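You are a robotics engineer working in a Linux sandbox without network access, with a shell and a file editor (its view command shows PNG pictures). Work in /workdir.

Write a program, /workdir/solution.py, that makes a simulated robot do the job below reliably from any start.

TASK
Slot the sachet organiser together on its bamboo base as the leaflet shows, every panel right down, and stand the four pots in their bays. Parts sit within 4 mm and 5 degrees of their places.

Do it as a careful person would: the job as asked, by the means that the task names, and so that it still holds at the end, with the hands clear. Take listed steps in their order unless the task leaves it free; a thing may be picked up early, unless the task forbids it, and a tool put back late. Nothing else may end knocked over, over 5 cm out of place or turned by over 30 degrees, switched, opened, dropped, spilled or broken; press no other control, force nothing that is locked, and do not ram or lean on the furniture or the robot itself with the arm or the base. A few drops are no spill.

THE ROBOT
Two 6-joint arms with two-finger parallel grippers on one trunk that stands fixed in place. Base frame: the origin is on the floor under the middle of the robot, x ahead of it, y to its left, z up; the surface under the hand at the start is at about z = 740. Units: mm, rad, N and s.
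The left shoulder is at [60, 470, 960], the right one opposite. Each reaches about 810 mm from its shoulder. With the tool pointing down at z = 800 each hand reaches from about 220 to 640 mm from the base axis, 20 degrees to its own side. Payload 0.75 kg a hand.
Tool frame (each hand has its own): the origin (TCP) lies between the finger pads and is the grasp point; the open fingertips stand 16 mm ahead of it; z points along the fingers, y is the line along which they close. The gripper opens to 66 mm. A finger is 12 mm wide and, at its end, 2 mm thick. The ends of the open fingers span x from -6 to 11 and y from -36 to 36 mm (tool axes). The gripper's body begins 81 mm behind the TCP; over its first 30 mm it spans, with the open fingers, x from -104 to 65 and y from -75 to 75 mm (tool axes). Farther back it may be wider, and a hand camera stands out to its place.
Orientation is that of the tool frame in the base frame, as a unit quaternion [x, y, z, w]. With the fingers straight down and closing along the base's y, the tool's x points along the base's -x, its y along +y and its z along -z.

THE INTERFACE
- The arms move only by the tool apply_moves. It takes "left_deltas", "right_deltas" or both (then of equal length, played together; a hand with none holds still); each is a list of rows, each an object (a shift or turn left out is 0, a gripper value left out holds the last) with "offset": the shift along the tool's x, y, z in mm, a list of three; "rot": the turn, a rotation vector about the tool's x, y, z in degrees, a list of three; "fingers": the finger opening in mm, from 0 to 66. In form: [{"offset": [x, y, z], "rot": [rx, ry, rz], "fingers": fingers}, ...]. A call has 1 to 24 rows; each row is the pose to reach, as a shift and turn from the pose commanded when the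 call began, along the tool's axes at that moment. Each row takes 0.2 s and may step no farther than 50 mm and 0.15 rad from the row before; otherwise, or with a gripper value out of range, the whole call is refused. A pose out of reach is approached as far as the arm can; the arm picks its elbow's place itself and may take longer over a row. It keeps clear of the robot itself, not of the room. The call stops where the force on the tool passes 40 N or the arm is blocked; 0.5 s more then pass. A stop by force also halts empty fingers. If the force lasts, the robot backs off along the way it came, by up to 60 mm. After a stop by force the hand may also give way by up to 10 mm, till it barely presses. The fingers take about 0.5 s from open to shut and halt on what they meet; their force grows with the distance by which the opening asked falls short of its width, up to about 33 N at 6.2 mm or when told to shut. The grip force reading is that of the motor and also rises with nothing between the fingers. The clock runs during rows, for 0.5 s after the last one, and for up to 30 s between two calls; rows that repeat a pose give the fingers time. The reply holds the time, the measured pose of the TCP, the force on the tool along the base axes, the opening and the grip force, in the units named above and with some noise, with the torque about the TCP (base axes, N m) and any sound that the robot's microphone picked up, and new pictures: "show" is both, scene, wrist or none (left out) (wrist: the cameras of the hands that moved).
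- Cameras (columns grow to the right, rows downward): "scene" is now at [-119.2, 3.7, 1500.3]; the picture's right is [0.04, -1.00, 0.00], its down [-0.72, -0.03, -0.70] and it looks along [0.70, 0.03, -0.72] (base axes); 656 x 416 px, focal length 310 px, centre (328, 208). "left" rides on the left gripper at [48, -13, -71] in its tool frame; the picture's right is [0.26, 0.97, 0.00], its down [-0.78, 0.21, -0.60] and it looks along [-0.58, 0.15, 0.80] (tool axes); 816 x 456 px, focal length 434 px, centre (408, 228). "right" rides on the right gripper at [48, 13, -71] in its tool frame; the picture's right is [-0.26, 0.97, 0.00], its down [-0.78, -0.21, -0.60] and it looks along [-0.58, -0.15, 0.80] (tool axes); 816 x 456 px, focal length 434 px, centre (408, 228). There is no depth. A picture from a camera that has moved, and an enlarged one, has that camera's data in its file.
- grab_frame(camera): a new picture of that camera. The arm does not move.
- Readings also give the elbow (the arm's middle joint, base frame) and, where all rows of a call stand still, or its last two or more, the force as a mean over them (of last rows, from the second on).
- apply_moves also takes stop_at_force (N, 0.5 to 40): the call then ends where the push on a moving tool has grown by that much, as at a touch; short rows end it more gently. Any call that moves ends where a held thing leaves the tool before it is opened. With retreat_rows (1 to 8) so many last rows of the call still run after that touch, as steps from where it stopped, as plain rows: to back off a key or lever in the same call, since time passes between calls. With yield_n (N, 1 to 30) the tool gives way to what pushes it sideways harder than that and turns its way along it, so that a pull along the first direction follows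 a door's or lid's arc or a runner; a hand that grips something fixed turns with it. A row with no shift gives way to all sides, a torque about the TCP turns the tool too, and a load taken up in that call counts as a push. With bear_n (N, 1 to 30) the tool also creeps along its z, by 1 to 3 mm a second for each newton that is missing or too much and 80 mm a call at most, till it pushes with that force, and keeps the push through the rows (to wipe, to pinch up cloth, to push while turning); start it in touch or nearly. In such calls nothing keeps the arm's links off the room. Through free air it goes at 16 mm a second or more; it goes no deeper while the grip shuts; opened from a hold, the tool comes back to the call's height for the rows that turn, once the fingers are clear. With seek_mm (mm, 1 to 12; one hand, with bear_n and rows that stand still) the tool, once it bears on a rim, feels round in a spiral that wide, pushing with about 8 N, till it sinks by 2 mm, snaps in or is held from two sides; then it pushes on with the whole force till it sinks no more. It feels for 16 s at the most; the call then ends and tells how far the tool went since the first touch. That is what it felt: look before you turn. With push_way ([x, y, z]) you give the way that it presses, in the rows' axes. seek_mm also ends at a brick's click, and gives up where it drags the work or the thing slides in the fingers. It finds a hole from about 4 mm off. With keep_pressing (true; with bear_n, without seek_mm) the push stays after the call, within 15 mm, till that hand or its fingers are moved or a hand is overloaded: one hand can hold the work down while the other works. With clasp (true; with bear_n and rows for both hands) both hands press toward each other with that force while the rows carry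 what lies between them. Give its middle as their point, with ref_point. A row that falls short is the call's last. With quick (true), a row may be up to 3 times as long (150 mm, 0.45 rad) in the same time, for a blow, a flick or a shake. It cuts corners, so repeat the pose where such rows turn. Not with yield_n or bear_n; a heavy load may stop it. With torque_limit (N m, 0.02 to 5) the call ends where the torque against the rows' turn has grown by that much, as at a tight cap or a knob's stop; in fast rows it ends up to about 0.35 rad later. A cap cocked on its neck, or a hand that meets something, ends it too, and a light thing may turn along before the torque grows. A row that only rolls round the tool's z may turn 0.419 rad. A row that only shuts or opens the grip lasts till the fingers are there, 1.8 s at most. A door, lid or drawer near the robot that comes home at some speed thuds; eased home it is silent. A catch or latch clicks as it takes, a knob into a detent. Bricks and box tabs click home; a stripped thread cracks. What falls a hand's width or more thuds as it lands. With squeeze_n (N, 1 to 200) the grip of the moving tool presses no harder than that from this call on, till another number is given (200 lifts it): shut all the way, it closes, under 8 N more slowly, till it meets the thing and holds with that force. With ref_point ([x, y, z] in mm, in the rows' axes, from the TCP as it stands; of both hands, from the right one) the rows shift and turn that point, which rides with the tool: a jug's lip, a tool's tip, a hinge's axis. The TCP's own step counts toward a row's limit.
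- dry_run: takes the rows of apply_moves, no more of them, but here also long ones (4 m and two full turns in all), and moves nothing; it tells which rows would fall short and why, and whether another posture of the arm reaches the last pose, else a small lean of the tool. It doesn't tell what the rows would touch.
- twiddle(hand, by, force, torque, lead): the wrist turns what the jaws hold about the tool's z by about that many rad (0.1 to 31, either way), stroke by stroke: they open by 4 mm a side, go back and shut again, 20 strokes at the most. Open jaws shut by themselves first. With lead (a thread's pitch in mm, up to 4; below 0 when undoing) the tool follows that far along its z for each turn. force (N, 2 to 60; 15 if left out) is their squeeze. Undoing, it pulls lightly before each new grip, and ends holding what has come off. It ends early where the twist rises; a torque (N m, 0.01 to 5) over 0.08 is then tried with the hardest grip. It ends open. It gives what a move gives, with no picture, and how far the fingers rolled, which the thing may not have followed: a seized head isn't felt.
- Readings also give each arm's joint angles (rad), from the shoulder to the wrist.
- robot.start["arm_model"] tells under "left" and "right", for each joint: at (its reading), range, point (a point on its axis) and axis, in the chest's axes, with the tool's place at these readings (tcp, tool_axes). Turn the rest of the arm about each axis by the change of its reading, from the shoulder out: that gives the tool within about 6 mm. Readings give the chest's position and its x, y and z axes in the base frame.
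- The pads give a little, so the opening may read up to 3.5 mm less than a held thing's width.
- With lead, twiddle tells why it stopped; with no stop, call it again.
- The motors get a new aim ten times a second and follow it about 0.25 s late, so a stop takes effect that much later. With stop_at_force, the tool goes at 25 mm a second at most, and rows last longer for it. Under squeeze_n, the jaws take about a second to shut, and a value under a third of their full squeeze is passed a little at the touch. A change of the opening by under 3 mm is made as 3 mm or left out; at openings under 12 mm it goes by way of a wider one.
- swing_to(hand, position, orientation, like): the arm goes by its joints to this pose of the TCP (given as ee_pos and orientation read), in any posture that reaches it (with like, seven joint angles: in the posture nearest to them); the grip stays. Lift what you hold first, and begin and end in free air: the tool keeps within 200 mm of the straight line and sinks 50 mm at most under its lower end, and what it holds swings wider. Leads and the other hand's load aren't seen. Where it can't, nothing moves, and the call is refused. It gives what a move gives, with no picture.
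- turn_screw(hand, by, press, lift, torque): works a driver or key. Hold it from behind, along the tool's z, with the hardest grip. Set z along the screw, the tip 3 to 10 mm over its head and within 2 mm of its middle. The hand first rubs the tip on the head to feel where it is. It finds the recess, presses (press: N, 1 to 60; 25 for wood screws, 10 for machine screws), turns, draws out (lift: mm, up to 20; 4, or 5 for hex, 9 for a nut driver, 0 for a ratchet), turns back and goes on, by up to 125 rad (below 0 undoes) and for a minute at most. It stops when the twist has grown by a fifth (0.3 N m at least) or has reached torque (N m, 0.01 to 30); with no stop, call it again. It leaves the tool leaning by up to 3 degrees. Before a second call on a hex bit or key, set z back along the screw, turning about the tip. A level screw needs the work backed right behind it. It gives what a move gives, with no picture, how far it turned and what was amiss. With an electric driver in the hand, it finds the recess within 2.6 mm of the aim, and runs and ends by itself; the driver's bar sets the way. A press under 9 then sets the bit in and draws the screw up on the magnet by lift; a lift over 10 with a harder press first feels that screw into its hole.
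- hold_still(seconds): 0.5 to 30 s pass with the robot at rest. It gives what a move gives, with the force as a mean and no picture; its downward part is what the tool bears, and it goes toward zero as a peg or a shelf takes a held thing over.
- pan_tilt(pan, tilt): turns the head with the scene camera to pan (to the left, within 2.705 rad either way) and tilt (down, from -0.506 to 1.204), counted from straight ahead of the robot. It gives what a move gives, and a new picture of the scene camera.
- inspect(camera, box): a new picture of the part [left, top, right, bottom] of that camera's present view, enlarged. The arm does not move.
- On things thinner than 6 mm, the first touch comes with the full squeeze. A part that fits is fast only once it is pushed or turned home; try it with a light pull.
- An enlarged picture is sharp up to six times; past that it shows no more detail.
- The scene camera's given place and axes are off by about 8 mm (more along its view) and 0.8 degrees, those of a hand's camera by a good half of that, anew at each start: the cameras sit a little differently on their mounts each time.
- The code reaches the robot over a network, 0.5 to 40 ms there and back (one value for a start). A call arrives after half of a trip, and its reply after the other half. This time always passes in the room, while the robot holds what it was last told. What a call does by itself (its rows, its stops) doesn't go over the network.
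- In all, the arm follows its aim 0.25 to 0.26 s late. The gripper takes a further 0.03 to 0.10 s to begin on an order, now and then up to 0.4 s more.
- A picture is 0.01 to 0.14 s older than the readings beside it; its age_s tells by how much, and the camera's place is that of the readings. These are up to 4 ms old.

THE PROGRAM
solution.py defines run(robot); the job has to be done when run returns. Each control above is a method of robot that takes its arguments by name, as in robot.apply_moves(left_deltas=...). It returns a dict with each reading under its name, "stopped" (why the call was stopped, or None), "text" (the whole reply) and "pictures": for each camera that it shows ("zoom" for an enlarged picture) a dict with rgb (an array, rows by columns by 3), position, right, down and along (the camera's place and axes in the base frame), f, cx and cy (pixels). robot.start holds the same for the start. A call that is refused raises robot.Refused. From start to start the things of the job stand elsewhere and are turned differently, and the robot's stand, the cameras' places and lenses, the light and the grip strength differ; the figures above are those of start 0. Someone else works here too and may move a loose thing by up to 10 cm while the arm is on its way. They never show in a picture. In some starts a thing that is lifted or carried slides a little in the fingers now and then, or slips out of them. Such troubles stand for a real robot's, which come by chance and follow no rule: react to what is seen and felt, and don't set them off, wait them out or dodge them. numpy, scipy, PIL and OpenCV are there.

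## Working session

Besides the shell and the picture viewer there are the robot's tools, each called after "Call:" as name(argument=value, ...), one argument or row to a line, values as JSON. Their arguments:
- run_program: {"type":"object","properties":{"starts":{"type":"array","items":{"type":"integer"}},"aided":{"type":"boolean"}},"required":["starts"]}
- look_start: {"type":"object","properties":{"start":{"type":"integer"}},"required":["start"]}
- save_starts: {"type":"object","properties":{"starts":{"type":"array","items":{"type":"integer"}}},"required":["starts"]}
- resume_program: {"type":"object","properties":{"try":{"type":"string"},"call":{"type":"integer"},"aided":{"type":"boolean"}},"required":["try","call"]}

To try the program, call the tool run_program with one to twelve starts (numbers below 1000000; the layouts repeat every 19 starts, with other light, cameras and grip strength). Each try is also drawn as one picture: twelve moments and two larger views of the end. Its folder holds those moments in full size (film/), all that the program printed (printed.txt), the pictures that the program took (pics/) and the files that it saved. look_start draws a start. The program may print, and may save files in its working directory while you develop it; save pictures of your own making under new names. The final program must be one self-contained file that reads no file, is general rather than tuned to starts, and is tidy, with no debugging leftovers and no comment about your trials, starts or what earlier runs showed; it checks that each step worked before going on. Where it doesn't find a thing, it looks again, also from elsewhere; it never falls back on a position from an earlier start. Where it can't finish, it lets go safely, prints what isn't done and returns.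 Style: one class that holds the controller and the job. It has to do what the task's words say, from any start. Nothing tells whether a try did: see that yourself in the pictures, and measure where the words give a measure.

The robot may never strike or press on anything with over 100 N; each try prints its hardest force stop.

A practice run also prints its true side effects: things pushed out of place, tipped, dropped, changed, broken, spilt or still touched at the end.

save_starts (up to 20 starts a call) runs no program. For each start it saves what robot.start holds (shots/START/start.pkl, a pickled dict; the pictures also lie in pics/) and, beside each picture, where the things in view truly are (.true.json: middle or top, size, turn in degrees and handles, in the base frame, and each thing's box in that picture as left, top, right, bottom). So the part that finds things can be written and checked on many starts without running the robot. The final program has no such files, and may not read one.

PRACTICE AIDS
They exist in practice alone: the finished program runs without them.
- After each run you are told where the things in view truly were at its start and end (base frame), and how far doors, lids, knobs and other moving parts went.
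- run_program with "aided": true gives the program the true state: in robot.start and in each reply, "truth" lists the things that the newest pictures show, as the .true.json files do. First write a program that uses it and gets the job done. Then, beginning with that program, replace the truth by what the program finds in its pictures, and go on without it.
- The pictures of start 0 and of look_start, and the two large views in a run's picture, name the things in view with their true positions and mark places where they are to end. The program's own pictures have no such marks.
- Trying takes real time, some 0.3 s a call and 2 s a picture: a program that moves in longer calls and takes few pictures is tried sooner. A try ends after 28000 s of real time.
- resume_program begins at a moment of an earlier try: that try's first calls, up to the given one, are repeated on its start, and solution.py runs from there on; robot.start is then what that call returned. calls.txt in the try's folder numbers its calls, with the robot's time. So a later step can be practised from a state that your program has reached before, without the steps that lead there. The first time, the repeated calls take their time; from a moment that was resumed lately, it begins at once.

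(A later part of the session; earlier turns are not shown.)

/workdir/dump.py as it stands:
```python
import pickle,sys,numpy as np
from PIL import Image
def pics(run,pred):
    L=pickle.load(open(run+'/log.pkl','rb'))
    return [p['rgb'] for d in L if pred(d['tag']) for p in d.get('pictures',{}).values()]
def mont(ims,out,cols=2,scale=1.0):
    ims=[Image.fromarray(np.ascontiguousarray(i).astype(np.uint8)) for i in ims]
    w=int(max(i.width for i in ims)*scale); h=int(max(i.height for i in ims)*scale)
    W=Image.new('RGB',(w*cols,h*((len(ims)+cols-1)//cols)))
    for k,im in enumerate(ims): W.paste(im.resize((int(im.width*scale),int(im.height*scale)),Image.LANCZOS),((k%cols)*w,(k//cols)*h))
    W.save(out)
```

Call:
run_program(
  starts=[57,58,59,60,61,62,63,64,65,66,67,56],
  aided=true,
)

```text
start 57: the program ran to its end; ended at 1144 s after 709 calls; force stops 0; side effects: none; picture: runs/022_start57/film.png
truly, at the start (base frame, mm): organiser base middle [453.0, 147.0, 749.0], turned -83.0 degrees; organiser divider middle [482.0, 497.0, 800.0], turned -86.0 degrees; organiser divider middle [485.0, 459.0, 800.0], turned -86.0 degrees; organiser divider middle [487.0, 421.0, 800.0], turned -86.0 degrees; organiser divider middle [490.0, 383.0, 800.0], turned -86.0 degrees; organiser divider middle [492.0, 346.0, 800.0], turned -86.0 degrees; notched organiser wall middle [435.0, -105.0, 767.0], turned 0.0 degrees; low organiser wall middle [435.0, -185.0, 778.0], turned 0.0 degrees; tall organiser wall middle [435.0, -145.0, 790.0], turned 0.0 degrees; yellow sugar pot middle [476.0, -358.0, 799.0], turned 63.0 degrees; green tea pot middle [301.0, 203.0, 799.0], turned -95.0 degrees; blue coffee pot middle [369.0, -274.0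, 799.0], turned 91.0 degrees; red straw pot middle [298.0, -32.0, 799.0], turned -16.0 degrees; wall holder middle [435.0, -145.0, 748.0], turned -90.0 degrees; divider holder middle [487.0, 421.0, 749.0], turned -86.0 degrees; leaflet middle [727.0, 16.0, 873.0], turned -93.0 degrees
truly, at the end (base frame, mm): organiser base middle [326.0, 94.0, 749.0], turned -92.0 degrees; organiser divider middle [321.0, -29.0, 800.0], turned -92.0 degrees; organiser divider middle [323.0, 33.0, 800.0], turned -92.0 degrees; organiser divider middle [325.0, 94.0, 800.0], turned -92.0 degrees; organiser divider middle [328.0, 156.0, 800.0], turned -92.0 degrees; organiser divider middle [330.0, 218.0, 800.0], turned -92.0 degrees; notched organiser wall middle [263.0, 96.0, 781.0], turned 88.0 degrees; low organiser wall middle [325.0, 94.0, 792.0], turned 88.0 degrees; tall organiser wall middle [387.0, 92.0, 804.0], turned 88.0 degrees; yellow sugar pot middle [361.0, 186.0, 817.0], turned 178.0 degrees; green tea pot middle [359.0, 123.0, 817.0], turned 178.0 degrees; blue coffee pot middle [355.0, 63.0, 817.0], turned 178.0 degrees; red straw pot middle [353.0, 2.0, 817.0], turned 88.0 degrees; divider holder middle [487.0, 421.0, 749.0], turned -86.0 degrees
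Mishap: injected drop.
Mishap: the right hand finds no free way.
Mishap: the left hand finds no free way.
Mishap: injected drop.
Mishap: injected drop.
The organiser is together and the pots stand in their bays.

start 58: the program ran to its end; ended at 1090 s after 701 calls; force stops 0; side effects: none; picture: runs/022_start58/film.png
truly, at the start (base frame, mm): organiser base middle [477.0, 36.0, 749.0], turned -89.0 degrees; organiser divider middle [552.0, 411.0, 800.0], turned -124.0 degrees; organiser divider middle [531.0, 379.0, 800.0], turned -124.0 degrees; organiser divider middle [510.0, 347.0, 800.0], turned -124.0 degrees; organiser divider middle [489.0, 316.0, 800.0], turned -124.0 degrees; organiser divider middle [467.0, 284.0, 800.0], turned -124.0 degrees; notched organiser wall middle [508.0, -197.0, 767.0], turned -19.0 degrees; low organiser wall middle [483.0, -273.0, 778.0], turned -19.0 degrees; tall organiser wall middle [495.0, -235.0, 790.0], turned -19.0 degrees; yellow sugar pot middle [572.0, -436.0, 799.0], turned 94.0 degrees; green tea pot middle [335.0, 173.0, 799.0], turned 0.0 degrees; blue coffee pot middle [468.0, -470.0, 799.0], turned 48.0 degrees; red straw pot middle [334.0, 8.0, 799.0], turned 128.0 degrees; divider holder middle [510.0, 347.0, 749.0], turned -124.0 degrees; wall holder middle [495.0, -235.0, 748.0], turned -109.0 degrees
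truly, at the end (base frame, mm): organiser base middle [409.0, 52.0, 749.0], turned -109.0 degrees; organiser divider middle [368.0, -65.0, 800.0], turned -109.0 degrees; organiser divider middle [388.0, -7.0, 800.0], turned -109.0 degrees; organiser divider middle [408.0, 52.0, 800.0], turned -109.0 degrees; organiser divider middle [429.0, 110.0, 800.0], turned -109.0 degrees; organiser divider middle [449.0, 169.0, 800.0], turned -109.0 degrees; notched organiser wall middle [350.0, 72.0, 781.0], turned 71.0 degrees; low organiser wall middle [408.0, 52.0, 792.0], turned 71.0 degrees; tall organiser wall middle [467.0, 32.0, 804.0], turned -109.0 degrees; yellow sugar pot middle [468.0, 128.0, 817.0], turned 71.0 degrees; green tea pot middle [448.0, 71.0, 817.0], turned -109.0 degrees; blue coffee pot middle [428.0, 14.0, 817.0], turned 71.0 degrees; red straw pot middle [407.0, -46.0, 817.0], turned 161.0 degrees
Mishap: the right arm was stopped: stopped in row 7 (right hand): the held thing left the tool; the commanded pose is now the measured one.
Mishap: injected drop.
Mishap: injected drop.
Mishap: injected drop.
The organiser is together and the pots stand in their bays.

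start 59: the program ran to its end; ended at 1063 s after 665 calls; force stops 0; side effects: none; picture: runs/022_start59/film.png
truly, at the start (base frame, mm): organiser base middle [521.0, 94.0, 749.0], turned -78.0 degrees; organiser divider middle [409.0, 495.0, 800.0], turned -77.0 degrees; organiser divider middle [418.0, 458.0, 800.0], turned -77.0 degrees; organiser divider middle [427.0, 421.0, 800.0], turned -77.0 degrees; organiser divider middle [435.0, 384.0, 800.0], turned -77.0 degrees; organiser divider middle [444.0, 347.0, 800.0], turned -77.0 degrees; notched organiser wall middle [555.0, -124.0, 767.0], turned 2.0 degrees; low organiser wall middle [558.0, -204.0, 778.0], turned 2.0 degrees; tall organiser wall middle [557.0, -164.0, 790.0], turned 2.0 degrees; yellow sugar pot middle [545.0, -309.0, 799.0], turned 74.0 degrees; green tea pot middle [333.0, 192.0, 799.0], turned -99.0 degrees; blue coffee pot middle [410.0, -377.0, 799.0], turned -151.0 degrees; red straw pot middle [347.0, 98.0, 799.0], turned -63.0 degrees; wall holder middle [557.0, -164.0, 748.0], turned -88.0 degrees; divider holder middle [427.0, 421.0, 749.0], turned -77.0 degrees
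truly, at the end (base frame, mm): organiser base middle [398.0, 84.0, 749.0], turned -102.0 degrees; organiser divider middle [372.0, -37.0, 800.0], turned -102.0 degrees; organiser divider middle [385.0, 23.0, 800.0], turned -102.0 degrees; organiser divider middle [398.0, 84.0, 800.0], turned -102.0 degrees; organiser divider middle [411.0, 145.0, 800.0], turned -102.0 degrees; organiser divider middle [424.0, 205.0, 800.0], turned -102.0 degrees; notched organiser wall middle [337.0, 97.0, 781.0], turned 78.0 degrees; low organiser wall middle [398.0, 84.0, 792.0], turned -102.0 degrees; tall organiser wall middle [459.0, 71.0, 804.0], turned 78.0 degrees; yellow sugar pot middle [447.0, 167.0, 817.0], turned 78.0 degrees; green tea pot middle [436.0, 106.0, 817.0], turned 168.0 degrees; blue coffee pot middle [423.0, 48.0, 817.0], turned -11.0 degrees; red straw pot middle [409.0, -13.0, 817.0], turned -12.0 degrees; divider holder middle [427.0, 421.0, 749.0], turned -77.0 degrees
Mishap: injected drop.
Mishap: injected drop.
Mishap: injected drop.
The organiser is together and the pots stand in their bays.

start 60: the program ran to its end; ended at 971 s after 632 calls; force stops 0; side effects: none; picture: runs/022_start60/film.png
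truly, at the start (base frame, mm): organiser base middle [489.0, 161.0, 749.0], turned -94.0 degrees; organiser divider middle [529.0, 558.0, 800.0], turned -81.0 degrees; organiser divider middle [535.0, 521.0, 800.0], turned -81.0 degrees; organiser divider middle [541.0, 483.0, 800.0], turned -81.0 degrees; organiser divider middle [546.0, 445.0, 800.0], turned -81.0 degrees; organiser divider middle [552.0, 408.0, 800.0], turned -81.0 degrees; notched organiser wall middle [527.0, -68.0, 767.0], turned 6.0 degrees; low organiser wall middle [536.0, -148.0, 778.0], turned 6.0 degrees; tall organiser wall middle [532.0, -108.0, 790.0], turned 6.0 degrees; yellow sugar pot middle [589.0, -250.0, 799.0], turned 24.0 degrees; green tea pot middle [330.0, 157.0, 799.0], turned -162.0 degrees; blue coffee pot middle [456.0, -288.0, 799.0], turned -127.0 degrees; red straw pot middle [326.0, 25.0, 799.0], turned 55.0 degrees; wall holder middle [532.0, -108.0, 748.0], turned -84.0 degrees; divider holder middle [541.0, 483.0, 749.0], turned -81.0 degrees
truly, at the end (base frame, mm): organiser base middle [380.0, 121.0, 749.0], turned -89.0 degrees; organiser divider middle [383.0, -3.0, 800.0], turned -89.0 degrees; organiser divider middle [381.0, 59.0, 800.0], turned -89.0 degrees; organiser divider middle [380.0, 121.0, 800.0], turned -89.0 degrees; organiser divider middle [379.0, 183.0, 800.0], turned -89.0 degrees; organiser divider middle [377.0, 245.0, 800.0], turned -89.0 degrees; notched organiser wall middle [318.0, 119.0, 781.0], turned 91.0 degrees; low organiser wall middle [380.0, 121.0, 793.0], turned 91.0 degrees; tall organiser wall middle [442.0, 122.0, 804.0], turned 91.0 degrees; yellow sugar pot middle [411.0, 214.0, 817.0], turned 1.0 degrees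; green tea pot middle [412.0, 152.0, 817.0], turned -179.0 degrees; blue coffee pot middle [411.0, 92.0, 817.0], turned -179.0 degrees; red straw pot middle [415.0, 27.0, 817.0], turned 1.0 degrees
Mishap: the red pot is not seen where it should be.
Mishap: injected drop.
Mishap: injected drop.
Mishap: injected drop.
The organiser is together and the pots stand in their bays.

start 61: the program ran to its end; ended at 1646 s after 973 calls; force stops 0; side effects: sc divider was dropped, not set down; sc pot was dropped, not set down; sc wall middle was dropped, not set down; picture: runs/022_start61/film.png
truly, at the start (base frame, mm): organiser base middle [492.0, 23.0, 749.0], turned -59.0 degrees; organiser divider middle [439.0, 399.0, 800.0], turned -106.0 degrees; organiser divider middle [428.0, 363.0, 800.0], turned -106.0 degrees; organiser divider middle [418.0, 326.0, 800.0], turned -106.0 degrees; organiser divider middle [407.0, 290.0, 800.0], turned -106.0 degrees; organiser divider middle [396.0, 254.0, 800.0], turned -106.0 degrees; notched organiser wall middle [434.0, -225.0, 767.0], turned -3.0 degrees; low organiser wall middle [429.0, -305.0, 778.0], turned -3.0 degrees; tall organiser wall middle [431.0, -265.0, 790.0], turned -3.0 degrees; yellow sugar pot middle [599.0, -410.0, 799.0], turned 174.0 degrees; green tea pot middle [289.0, 14.0, 799.0], turned -36.0 degrees; blue coffee pot middle [460.0, -481.0, 799.0], turned 16.0 degrees; red straw pot middle [293.0, -120.0, 799.0], turned -162.0 degrees; wall holder middle [431.0, -265.0, 748.0], turned -93.0 degrees; divider holder middle [418.0, 326.0, 749.0], turned -106.0 degrees
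truly, at the end (base frame, mm): organiser base middle [361.0, 46.0, 749.0], turned -109.0 degrees; organiser divider middle [320.0, -71.0, 800.0], turned -109.0 degrees; organiser divider middle [340.0, -12.0, 800.0], turned -109.0 degrees; organiser divider middle [361.0, 46.0, 800.0], turned -109.0 degrees; organiser divider middle [381.0, 105.0, 800.0], turned -109.0 degrees; organiser divider middle [401.0, 164.0, 800.0], turned -109.0 degrees; notched organiser wall middle [302.0, 66.0, 781.0], turned 71.0 degrees; low organiser wall middle [360.0, 46.0, 792.0], turned 71.0 degrees; tall organiser wall middle [419.0, 26.0, 804.0], turned 71.0 degrees; yellow sugar pot middle [422.0, 124.0, 817.0], turned 161.0 degrees; green tea pot middle [400.0, 64.0, 817.0], turned -19.0 degrees; blue coffee pot middle [381.0, 7.0, 817.0], turned 71.0 degrees; red straw pot middle [359.0, -50.0, 817.0], turned -19.0 degrees
Mishap: injected drop.
Mishap: the left hand did not get hold of the divider.
Mishap: the left hand did not get hold of the divider.
Mishap: the left hand did not get hold of the divider.
Mishap: the left hand did not get hold of the divider.
Mishap: the left hand did not get hold of the divider.
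Mishap: the left hand did not get hold of the divider.
Mishap: the left hand did not get hold of the divider.
Mishap: the left hand did not get hold of the divider.
Mishap: injected drop.
Mishap: no hand can get hold of the low wall.
Mishap: the left arm was stopped: row 1 steps farther than a row can; nothing moved.
Mishap: injected drop.
The organiser is together and the pots stand in their bays.

start 62: the program ran to its end; ended at 1297 s after 800 calls; force stops 0; side effects: sc divider was dropped, not set down; sc pot was dropped, not set down; sc wall middle was dropped, not set down; picture: runs/022_start62/film.png
truly, at the start (base frame, mm): organiser base middle [440.0, 86.0, 749.0], turned -86.0 degrees; organiser divider middle [556.0, 454.0, 800.0], turned -115.0 degrees; organiser divider middle [539.0, 420.0, 800.0], turned -115.0 degrees; organiser divider middle [523.0, 385.0, 800.0], turned -115.0 degrees; organiser divider middle [507.0, 351.0, 800.0], turned -115.0 degrees; organiser divider middle [490.0, 317.0, 800.0], turned -115.0 degrees; notched organiser wall middle [405.0, -109.0, 767.0], turned 0.0 degrees; low organiser wall middle [405.0, -189.0, 778.0], turned 0.0 degrees; tall organiser wall middle [405.0, -149.0, 790.0], turned 0.0 degrees; yellow sugar pot middle [600.0, -328.0, 799.0], turned 75.0 degrees; green tea pot middle [351.0, 284.0, 799.0], turned 180.0 degrees; blue coffee pot middle [444.0, -312.0, 799.0], turned 10.0 degrees; red straw pot middle [293.0, 20.0, 799.0], turned 156.0 degrees; wall holder middle [405.0, -149.0, 748.0], turned -90.0 degrees; divider holder middle [523.0, 385.0, 749.0], turned -115.0 degrees
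truly, at the end (base frame, mm): organiser base middle [330.0, 96.0, 749.0], turned -89.0 degrees; organiser divider middle [332.0, -28.0, 800.0], turned -89.0 degrees; organiser divider middle [331.0, 34.0, 800.0], turned -89.0 degrees; organiser divider middle [330.0, 95.0, 800.0], turned -89.0 degrees; organiser divider middle [329.0, 158.0, 800.0], turned -89.0 degrees; organiser divider middle [329.0, 220.0, 800.0], turned -89.0 degrees; notched organiser wall middle [268.0, 95.0, 781.0], turned 91.0 degrees; low organiser wall middle [330.0, 96.0, 792.0], turned 91.0 degrees; tall organiser wall middle [392.0, 96.0, 804.0], turned 91.0 degrees; yellow sugar pot middle [362.0, 189.0, 817.0], turned 91.0 degrees; green tea pot middle [362.0, 126.0, 817.0], turned 91.0 degrees; blue coffee pot middle [361.0, 66.0, 817.0], turned 91.0 degrees; red straw pot middle [364.0, 1.0, 817.0], turned 91.0 degrees
Mishap: injected drop.
Mishap: the left hand did not get hold of the divider.
Mishap: the right arm was stopped: row 1 steps farther than a row can; nothing moved.
Mishap: the right arm was stopped: row 1 steps farther than a row can; nothing moved.
Mishap: the divider is not seen where it should be.
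Mishap: the right arm was stopped: stopped in row 18 (left hand): the held thing left the tool; the commanded pose is now the measured one.
Mishap: injected drop.
Mishap: injected drop.
The organiser is together and the pots stand in their bays.

start 63: the program ran to its end; ended at 1050 s after 671 calls; force stops 0; side effects: none; picture: runs/022_start63/film.png
truly, at the start (base frame, mm): organiser base middle [540.0, 119.0, 749.0], turned -76.0 degrees; organiser divider middle [483.0, 489.0, 800.0], turned -93.0 degrees; organiser divider middle [481.0, 451.0, 800.0], turned -93.0 degrees; organiser divider middle [479.0, 413.0, 800.0], turned -93.0 degrees; organiser divider middle [476.0, 375.0, 800.0], turned -93.0 degrees; organiser divider middle [474.0, 337.0, 800.0], turned -93.0 degrees; notched organiser wall middle [530.0, -104.0, 767.0], turned 3.0 degrees; low organiser wall middle [534.0, -184.0, 778.0], turned 3.0 degrees; tall organiser wall middle [532.0, -144.0, 790.0], turned 3.0 degrees; yellow sugar pot middle [678.0, -288.0, 799.0], turned -157.0 degrees; green tea pot middle [341.0, 199.0, 799.0], turned -31.0 degrees; blue coffee pot middle [374.0, -352.0, 799.0], turned 113.0 degrees; red straw pot middle [365.0, 4.0, 799.0], turned 166.0 degrees; divider holder middle [479.0, 413.0, 749.0], turned -93.0 degrees
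truly, at the end (base frame, mm): organiser base middle [380.0, 92.0, 749.0], turned -91.0 degrees; organiser divider middle [378.0, -32.0, 800.0], turned -91.0 degrees; organiser divider middle [379.0, 30.0, 800.0], turned -91.0 degrees; organiser divider middle [379.0, 92.0, 800.0], turned -91.0 degrees; organiser divider middle [380.0, 154.0, 800.0], turned -91.0 degrees; organiser divider middle [381.0, 216.0, 800.0], turned -91.0 degrees; notched organiser wall middle [317.0, 93.0, 781.0], turned 89.0 degrees; low organiser wall middle [379.0, 92.0, 792.0], turned 89.0 degrees; tall organiser wall middle [441.0, 91.0, 804.0], turned 89.0 degrees; yellow sugar pot middle [413.0, 185.0, 817.0], turned 179.0 degrees; green tea pot middle [411.0, 123.0, 817.0], turned -90.0 degrees; blue coffee pot middle [410.0, 62.0, 817.0], turned -180.0 degrees; red straw pot middle [410.0, -2.0, 817.0], turned 179.0 degrees; divider holder middle [479.0, 413.0, 749.0], turned -93.0 degrees
Mishap: the divider holder is not seen where it should be.
Mishap: injected drop.
Mishap: injected drop.
Mishap: injected drop.
The organiser is together and the pots stand in their bays.

start 64: the program ran to its end; ended at 1135 s after 641 calls; force stops 0; side effects: none; picture: runs/022_start64/film.png
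truly, at the start (base frame, mm): organiser base middle [534.0, 176.0, 749.0], turned -84.0 degrees; organiser divider middle [515.0, 539.0, 800.0], turned -94.0 degrees; organiser divider middle [512.0, 501.0, 800.0], turned -94.0 degrees; organiser divider middle [510.0, 463.0, 800.0], turned -94.0 degrees; organiser divider middle [507.0, 425.0, 800.0], turned -94.0 degrees; organiser divider middle [505.0, 388.0, 800.0], turned -94.0 degrees; notched organiser wall middle [552.0, -37.0, 767.0], turned 0.0 degrees; low organiser wall middle [553.0, -117.0, 778.0], turned 0.0 degrees; tall organiser wall middle [552.0, -77.0, 790.0], turned 0.0 degrees; yellow sugar pot middle [640.0, -234.0, 799.0], turned -156.0 degrees; green tea pot middle [363.0, 265.0, 799.0], turned -63.0 degrees; blue coffee pot middle [464.0, -226.0, 799.0], turned -90.0 degrees; red straw pot middle [366.0, 170.0, 799.0], turned -42.0 degrees; wall holder middle [552.0, -77.0, 748.0], turned -90.0 degrees; divider holder middle [510.0, 463.0, 749.0], turned -94.0 degrees
truly, at the end (base frame, mm): organiser base middle [384.0, 157.0, 749.0], turned -92.0 degrees; organiser divider middle [514.0, 540.0, 800.0], turned -93.0 degrees; organiser divider middle [512.0, 507.0, 800.0], turned -93.0 degrees; organiser divider middle [510.0, 486.0, 805.0], turned -93.0 degrees; organiser divider middle [386.0, 219.0, 800.0], turned -92.0 degrees; organiser divider middle [389.0, 281.0, 800.0], turned -92.0 degrees; notched organiser wall middle [552.0, -37.0, 767.0], turned 0.0 degrees; low organiser wall middle [553.0, -117.0, 778.0], turned 0.0 degrees; tall organiser wall middle [552.0, -77.0, 790.0], turned 0.0 degrees; yellow sugar pot middle [418.0, 630.0, 799.0], turned -66.0 degrees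; green tea pot middle [340.0, 420.0, 799.0], turned -10.0 degrees; blue coffee pot middle [464.0, -226.0, 799.0], turned -90.0 degrees; red straw pot middle [340.0, 550.0, 799.0], turned 15.0 degrees; divider holder middle [510.0, 464.0, 749.0], turned -93.0 degrees
Mishap: injected drop.
Mishap: the left hand did not get hold of the divider.
Mishap: the left hand did not get hold of the divider.
Mishap: the left hand did not get hold of the divider.
Mishap: the left hand did not get hold of the divider.
Mishap: the left hand did not get hold of the divider.
Mishap: the left hand did not get hold of the divider.
Mishap: the left hand did not get hold of the divider.
Mishap: the left hand did not get hold of the divider.
Mishap: the left hand did not get hold of the divider.
Mishap: the left hand did not get hold of the divider.
Mishap: the left hand did not get hold of the divider.
Mishap: the left hand did not get hold of the divider.
Mishap: the left hand did not get hold of the divider.
Not in place: divider, divider, divider, tall wall, low wall, notched wall, yellow pot, green pot, blue pot, red pot.

start 65: the program ran to its end; ended at 1018 s after 651 calls; force stops 0; side effects: none; picture: runs/022_start65/film.png
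truly, at the start (base frame, mm): organiser base middle [535.0, 119.0, 749.0], turned -85.0 degrees; organiser divider middle [587.0, 480.0, 800.0], turned -77.0 degrees; organiser divider middle [596.0, 443.0, 800.0], turned -77.0 degrees; organiser divider middle [605.0, 406.0, 800.0], turned -77.0 degrees; organiser divider middle [613.0, 369.0, 800.0], turned -77.0 degrees; organiser divider middle [622.0, 332.0, 800.0], turned -77.0 degrees; notched organiser wall middle [567.0, -106.0, 767.0], turned 7.0 degrees; low organiser wall middle [576.0, -186.0, 778.0], turned 7.0 degrees; tall organiser wall middle [571.0, -146.0, 790.0], turned 7.0 degrees; yellow sugar pot middle [652.0, -320.0, 799.0], turned -26.0 degrees; green tea pot middle [378.0, 150.0, 799.0], turned -50.0 degrees; blue coffee pot middle [409.0, -320.0, 799.0], turned -51.0 degrees; red straw pot middle [370.0, -9.0, 799.0], turned -19.0 degrees; wall holder middle [571.0, -146.0, 748.0], turned -83.0 degrees
truly, at the end (base frame, mm): organiser base middle [425.0, 89.0, 749.0], turned -89.0 degrees; organiser divider middle [427.0, -35.0, 800.0], turned -89.0 degrees; organiser divider middle [426.0, 27.0, 800.0], turned -89.0 degrees; organiser divider middle [425.0, 89.0, 800.0], turned -89.0 degrees; organiser divider middle [423.0, 151.0, 800.0], turned -89.0 degrees; organiser divider middle [422.0, 213.0, 800.0], turned -89.0 degrees; notched organiser wall middle [362.0, 88.0, 781.0], turned 91.0 degrees; low organiser wall middle [425.0, 89.0, 793.0], turned 91.0 degrees; tall organiser wall middle [487.0, 90.0, 804.0], turned 91.0 degrees; yellow sugar pot middle [454.0, 181.0, 817.0], turned 1.0 degrees; green tea pot middle [456.0, 119.0, 817.0], turned -89.0 degrees; blue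 coffee pot middle [457.0, 60.0, 817.0], turned 2.0 degrees; red straw pot middle [457.0, -2.0, 817.0], turned 92.0 degrees
Mishap: injected drop.
Mishap: injected drop.
Mishap: injected drop.
The organiser is together and the pots stand in their bays.

start 66: the program ran to its end; ended at 1013 s after 658 calls; force stops 0; side effects: none; picture: runs/022_start66/film.png
truly, at the start (base frame, mm): organiser base middle [551.0, 105.0, 749.0], turned -86.0 degrees; organiser divider middle [631.0, 476.0, 800.0], turned -109.0 degrees; organiser divider middle [619.0, 440.0, 800.0], turned -109.0 degrees; organiser divider middle [607.0, 404.0, 800.0], turned -109.0 degrees; organiser divider middle [595.0, 368.0, 800.0], turned -109.0 degrees; organiser divider middle [583.0, 332.0, 800.0], turned -109.0 degrees; notched organiser wall middle [491.0, -116.0, 767.0], turned 11.0 degrees; low organiser wall middle [506.0, -194.0, 778.0], turned 11.0 degrees; tall organiser wall middle [498.0, -155.0, 790.0], turned 11.0 degrees; yellow sugar pot middle [589.0, -305.0, 799.0], turned 105.0 degrees; green tea pot middle [358.0, 149.0, 799.0], turned 42.0 degrees; blue coffee pot middle [447.0, -334.0, 799.0], turned -25.0 degrees; red straw pot middle [394.0, -7.0, 799.0], turned -108.0 degrees; wall holder middle [498.0, -155.0, 748.0], turned -79.0 degrees
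truly, at the end (base frame, mm): organiser base middle [381.0, 85.0, 749.0], turned -93.0 degrees; organiser divider middle [374.0, -39.0, 800.0], turned -93.0 degrees; organiser divider middle [377.0, 23.0, 800.0], turned -93.0 degrees; organiser divider middle [381.0, 85.0, 800.0], turned -93.0 degrees; organiser divider middle [384.0, 147.0, 800.0], turned -93.0 degrees; organiser divider middle [387.0, 209.0, 800.0], turned -93.0 degrees; notched organiser wall middle [319.0, 88.0, 781.0], turned -93.0 degrees; low organiser wall middle [380.0, 85.0, 793.0], turned 87.0 degrees; tall organiser wall middle [442.0, 82.0, 804.0], turned 87.0 degrees; yellow sugar pot middle [417.0, 175.0, 817.0], turned 87.0 degrees; green tea pot middle [414.0, 113.0, 817.0], turned -3.0 degrees; blue coffee pot middle [410.0, 54.0, 817.0], turned 88.0 degrees; red straw pot middle [406.0, -8.0, 817.0], turned -93.0 degrees
Mishap: injected drop.
Mishap: injected drop.
Mishap: injected drop.
The organiser is together and the pots stand in their bays.

start 67: the program ran to its end; ended at 979 s after 636 calls; force stops 0; side effects: none; picture: runs/022_start67/film.png
truly, at the start (base frame, mm): organiser base middle [476.0, 48.0, 749.0], turned -91.0 degrees; organiser divider middle [553.0, 447.0, 800.0], turned -98.0 degrees; organiser divider middle [548.0, 410.0, 800.0], turned -98.0 degrees; organiser divider middle [543.0, 372.0, 800.0], turned -98.0 degrees; organiser divider middle [538.0, 335.0, 800.0], turned -98.0 degrees; organiser divider middle [532.0, 297.0, 800.0], turned -98.0 degrees; notched organiser wall middle [420.0, -173.0, 767.0], turned -7.0 degrees; low organiser wall middle [411.0, -253.0, 778.0], turned -7.0 degrees; tall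 organiser wall middle [415.0, -213.0, 790.0], turned -7.0 degrees; yellow sugar pot middle [523.0, -392.0, 799.0], turned 94.0 degrees; green tea pot middle [332.0, 156.0, 799.0], turned 102.0 degrees; blue coffee pot middle [371.0, -411.0, 799.0], turned 129.0 degrees; red straw pot middle [326.0, -59.0, 799.0], turned -35.0 degrees; wall holder middle [415.0, -213.0, 748.0], turned -97.0 degrees
truly, at the end (base frame, mm): organiser base middle [358.0, 70.0, 749.0], turned -103.0 degrees; organiser divider middle [330.0, -51.0, 800.0], turned -103.0 degrees; organiser divider middle [344.0, 10.0, 800.0], turned -103.0 degrees; organiser divider middle [358.0, 70.0, 800.0], turned -103.0 degrees; organiser divider middle [371.0, 131.0, 800.0], turned -103.0 degrees; organiser divider middle [385.0, 191.0, 800.0], turned -103.0 degrees; notched organiser wall middle [297.0, 84.0, 781.0], turned 77.0 degrees; low organiser wall middle [357.0, 70.0, 792.0], turned 77.0 degrees; tall organiser wall middle [418.0, 56.0, 804.0], turned 77.0 degrees; yellow sugar pot middle [409.0, 154.0, 817.0], turned 77.0 degrees; green tea pot middle [396.0, 93.0, 817.0], turned 78.0 degrees; blue coffee pot middle [383.0, 33.0, 817.0], turned -103.0 degrees; red straw pot middle [368.0, -28.0, 817.0], turned -13.0 degrees
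Mishap: the green pot is not seen where it should be.
Mishap: injected drop.
Mishap: injected drop.
Mishap: injected drop.
The organiser is together and the pots stand in their bays.

start 56: the program ran to its end; ended at 1062 s after 642 calls; force stops 0; side effects: none; picture: runs/022_start56/film.png
truly, at the start (base frame, mm): organiser base middle [484.0, 131.0, 749.0], turned -89.0 degrees; organiser divider middle [518.0, 490.0, 800.0], turned -114.0 degrees; organiser divider middle [503.0, 455.0, 800.0], turned -114.0 degrees; organiser divider middle [487.0, 421.0, 800.0], turned -114.0 degrees; organiser divider middle [472.0, 386.0, 800.0], turned -114.0 degrees; organiser divider middle [457.0, 351.0, 800.0], turned -114.0 degrees; notched organiser wall middle [406.0, -136.0, 767.0], turned 2.0 degrees; low organiser wall middle [409.0, -216.0, 778.0], turned 2.0 degrees; tall organiser wall middle [407.0, -176.0, 790.0], turned 2.0 degrees; yellow sugar pot middle [549.0, -350.0, 799.0], turned -97.0 degrees; green tea pot middle [345.0, 200.0, 799.0], turned -6.0 degrees; blue coffee pot middle [446.0, -345.0, 799.0], turned 140.0 degrees; red straw pot middle [307.0, -4.0, 799.0], turned -72.0 degrees; wall holder middle [407.0, -176.0, 748.0], turned -88.0 degrees; divider holder middle [487.0, 421.0, 749.0], turned -114.0 degrees; leaflet middle [761.0, 187.0, 873.0], turned -87.0 degrees
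truly, at the end (base frame, mm): organiser base middle [332.0, 81.0, 749.0], turned -92.0 degrees; organiser divider middle [327.0, -43.0, 800.0], turned -93.0 degrees; organiser divider middle [329.0, 19.0, 800.0], turned -93.0 degrees; organiser divider middle [332.0, 81.0, 800.0], turned -93.0 degrees; organiser divider middle [335.0, 143.0, 800.0], turned -93.0 degrees; organiser divider middle [338.0, 204.0, 800.0], turned -93.0 degrees; notched organiser wall middle [270.0, -109.0, 753.0], turned 0.0 degrees; low organiser wall middle [332.0, 81.0, 792.0], turned 87.0 degrees; tall organiser wall middle [394.0, 78.0, 804.0], turned 87.0 degrees; yellow sugar pot middle [319.0, 486.0, 799.0], turned 3.0 degrees; green tea pot middle [288.0, 354.0, 799.0], turned -27.0 degrees; blue coffee pot middle [446.0, -345.0, 799.0], turned 140.0 degrees; red straw pot middle [304.0, -346.0, 799.0], turned -152.0 degrees; divider holder middle [487.0, 421.0, 749.0], turned -114.0 degrees
Mishap: injected drop.
Mishap: the left hand does not find the groove.
Mishap: injected drop.
Mishap: the left arm was stopped: out of reach.
Mishap: the left arm was stopped: out of reach.
Mishap: the left arm was stopped: out of reach.
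Mishap: the left arm was stopped: out of reach.
Mishap: the left arm was stopped: out of reach.
Mishap: the left arm was stopped: out of reach.
Mishap: the left arm was stopped: out of reach.
Mishap: the left arm was stopped: out of reach.
Mishap: the left arm was stopped: out of reach.
Mishap: the left arm was stopped: out of reach.
Mishap: the left arm was stopped: out of reach.
Not in place: notched wall, yellow pot, green pot, blue pot, red pot.
```

```bash
cd /workdir && ls && wc -l src/*.py && cat mk.py && cat dev.py | head -80 && ls runs | tail -15
```

```text
__pycache__
an1.py
cal.pkl
cfg.json
dev.py
devrun.py
dump.py
ed.py
ev.py
ev2.py
kin.py
lay.py
lg.py
lib0.py
mk.py
mont.py
ovm.py
pics
plot.py
rect.py
runs
shots
solution.py
src
start0
t1.py
t10.py
t11.py
t12.py
t13.py
t14.py
t15.py
t16.py
t17.py
t18.py
t19.py
t2.py
t20.py
t21.py
t22.py
t23.py
t24.py
t25.py
t26.py
t27.py
t28.py
t29.py
t3.py
t30.py
t31.py
t32.py
t33.py
t34.py
t35.py
t36.py
t37.py
t38.py
t39.py
t4.py
t5.py
t6.out
t6.py
t7.py
t8.py
t9.py
tab.py
w0.py
w1.py
w2.py
x1.py
x2.py
x3.py
x4.py
x5.py
x6.py
x7.py
   88 src/a_head.py
   85 src/b_geom.py
  180 src/c_shapes.py
  206 src/d_fit.py
  181 src/e_arm.py
  200 src/f_look.py
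   78 src/g_path.py
  175 src/h_plan.py
  243 src/i_move.py
  154 src/j_fallen.py
   95 src/k_relay.py
  125 src/z_job.py
 1810 total
import sys,json
from dev import build
json.dump(dict(a.split('=') for a in sys.argv[2:]),open('/workdir/cfg.json','w'))
open('/workdir/solution.py','w').write(build()+(open('/workdir/devrun.py').read()+open(sys.argv[1]).read() if len(sys.argv)>1 else ''))
import importlib,sys,pickle,numpy as np,cv2,glob,json
np.set_printoptions(precision=2,suppress=True,linewidth=200)
from dump import mont
def build(parts=None):
    fs=sorted(glob.glob('/workdir/src/[a-z]_*.py'))
    if parts: fs=[f for f in fs if f.split('/')[-1][0] in parts]
    return ''.join(open(f).read() for f in fs)
def module(parts=None):
    import types
    m=types.ModuleType('sol'); open('/tmp/sol_dev.py','w').write(build(parts)); exec(compile(build(parts),'/tmp/sol_dev.py','exec'),m.__dict__); return m
def draw(o,view,res=None,things=None,gamma=0.7,S=1):
    im=(255*(np.clip(view.rgb,0,255)/255)**gamma).astype(np.uint8)
    im=cv2.resize(im,None,fx=S,fy=S,interpolation=cv2.INTER_CUBIC)
    gs=[g for g in res.groups if g.view is view] if res else [o.visible_edges(view,t,o.robot_depth(view)) for t in things]
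    for g in gs:
        p=o.project(view,g.points)[0]
        for k,q in enumerate(p):
            f=g.found[k] if res else True
            c=((0,200,255) if g.crease[k] else (0,255,0)) if f else ((255,0,255) if g.crease[k] else (255,0,0))
            cv2.circle(im,(int((q[0]*S-.5)*8),int((q[1]*S-.5)*8)),8,c,-1,cv2.LINE_AA,3)
    return im
def log(run): return pickle.load(open(f'/workdir/runs/{run}/log.pkl','rb'))
def mkrec(): return Record()
021_start53
021_start54
021_start55
022_start56
022_start57
022_start58
022_start59
022_start60
022_start61
022_start62
022_start63
022_start64
022_start65
022_start66
022_start67
```

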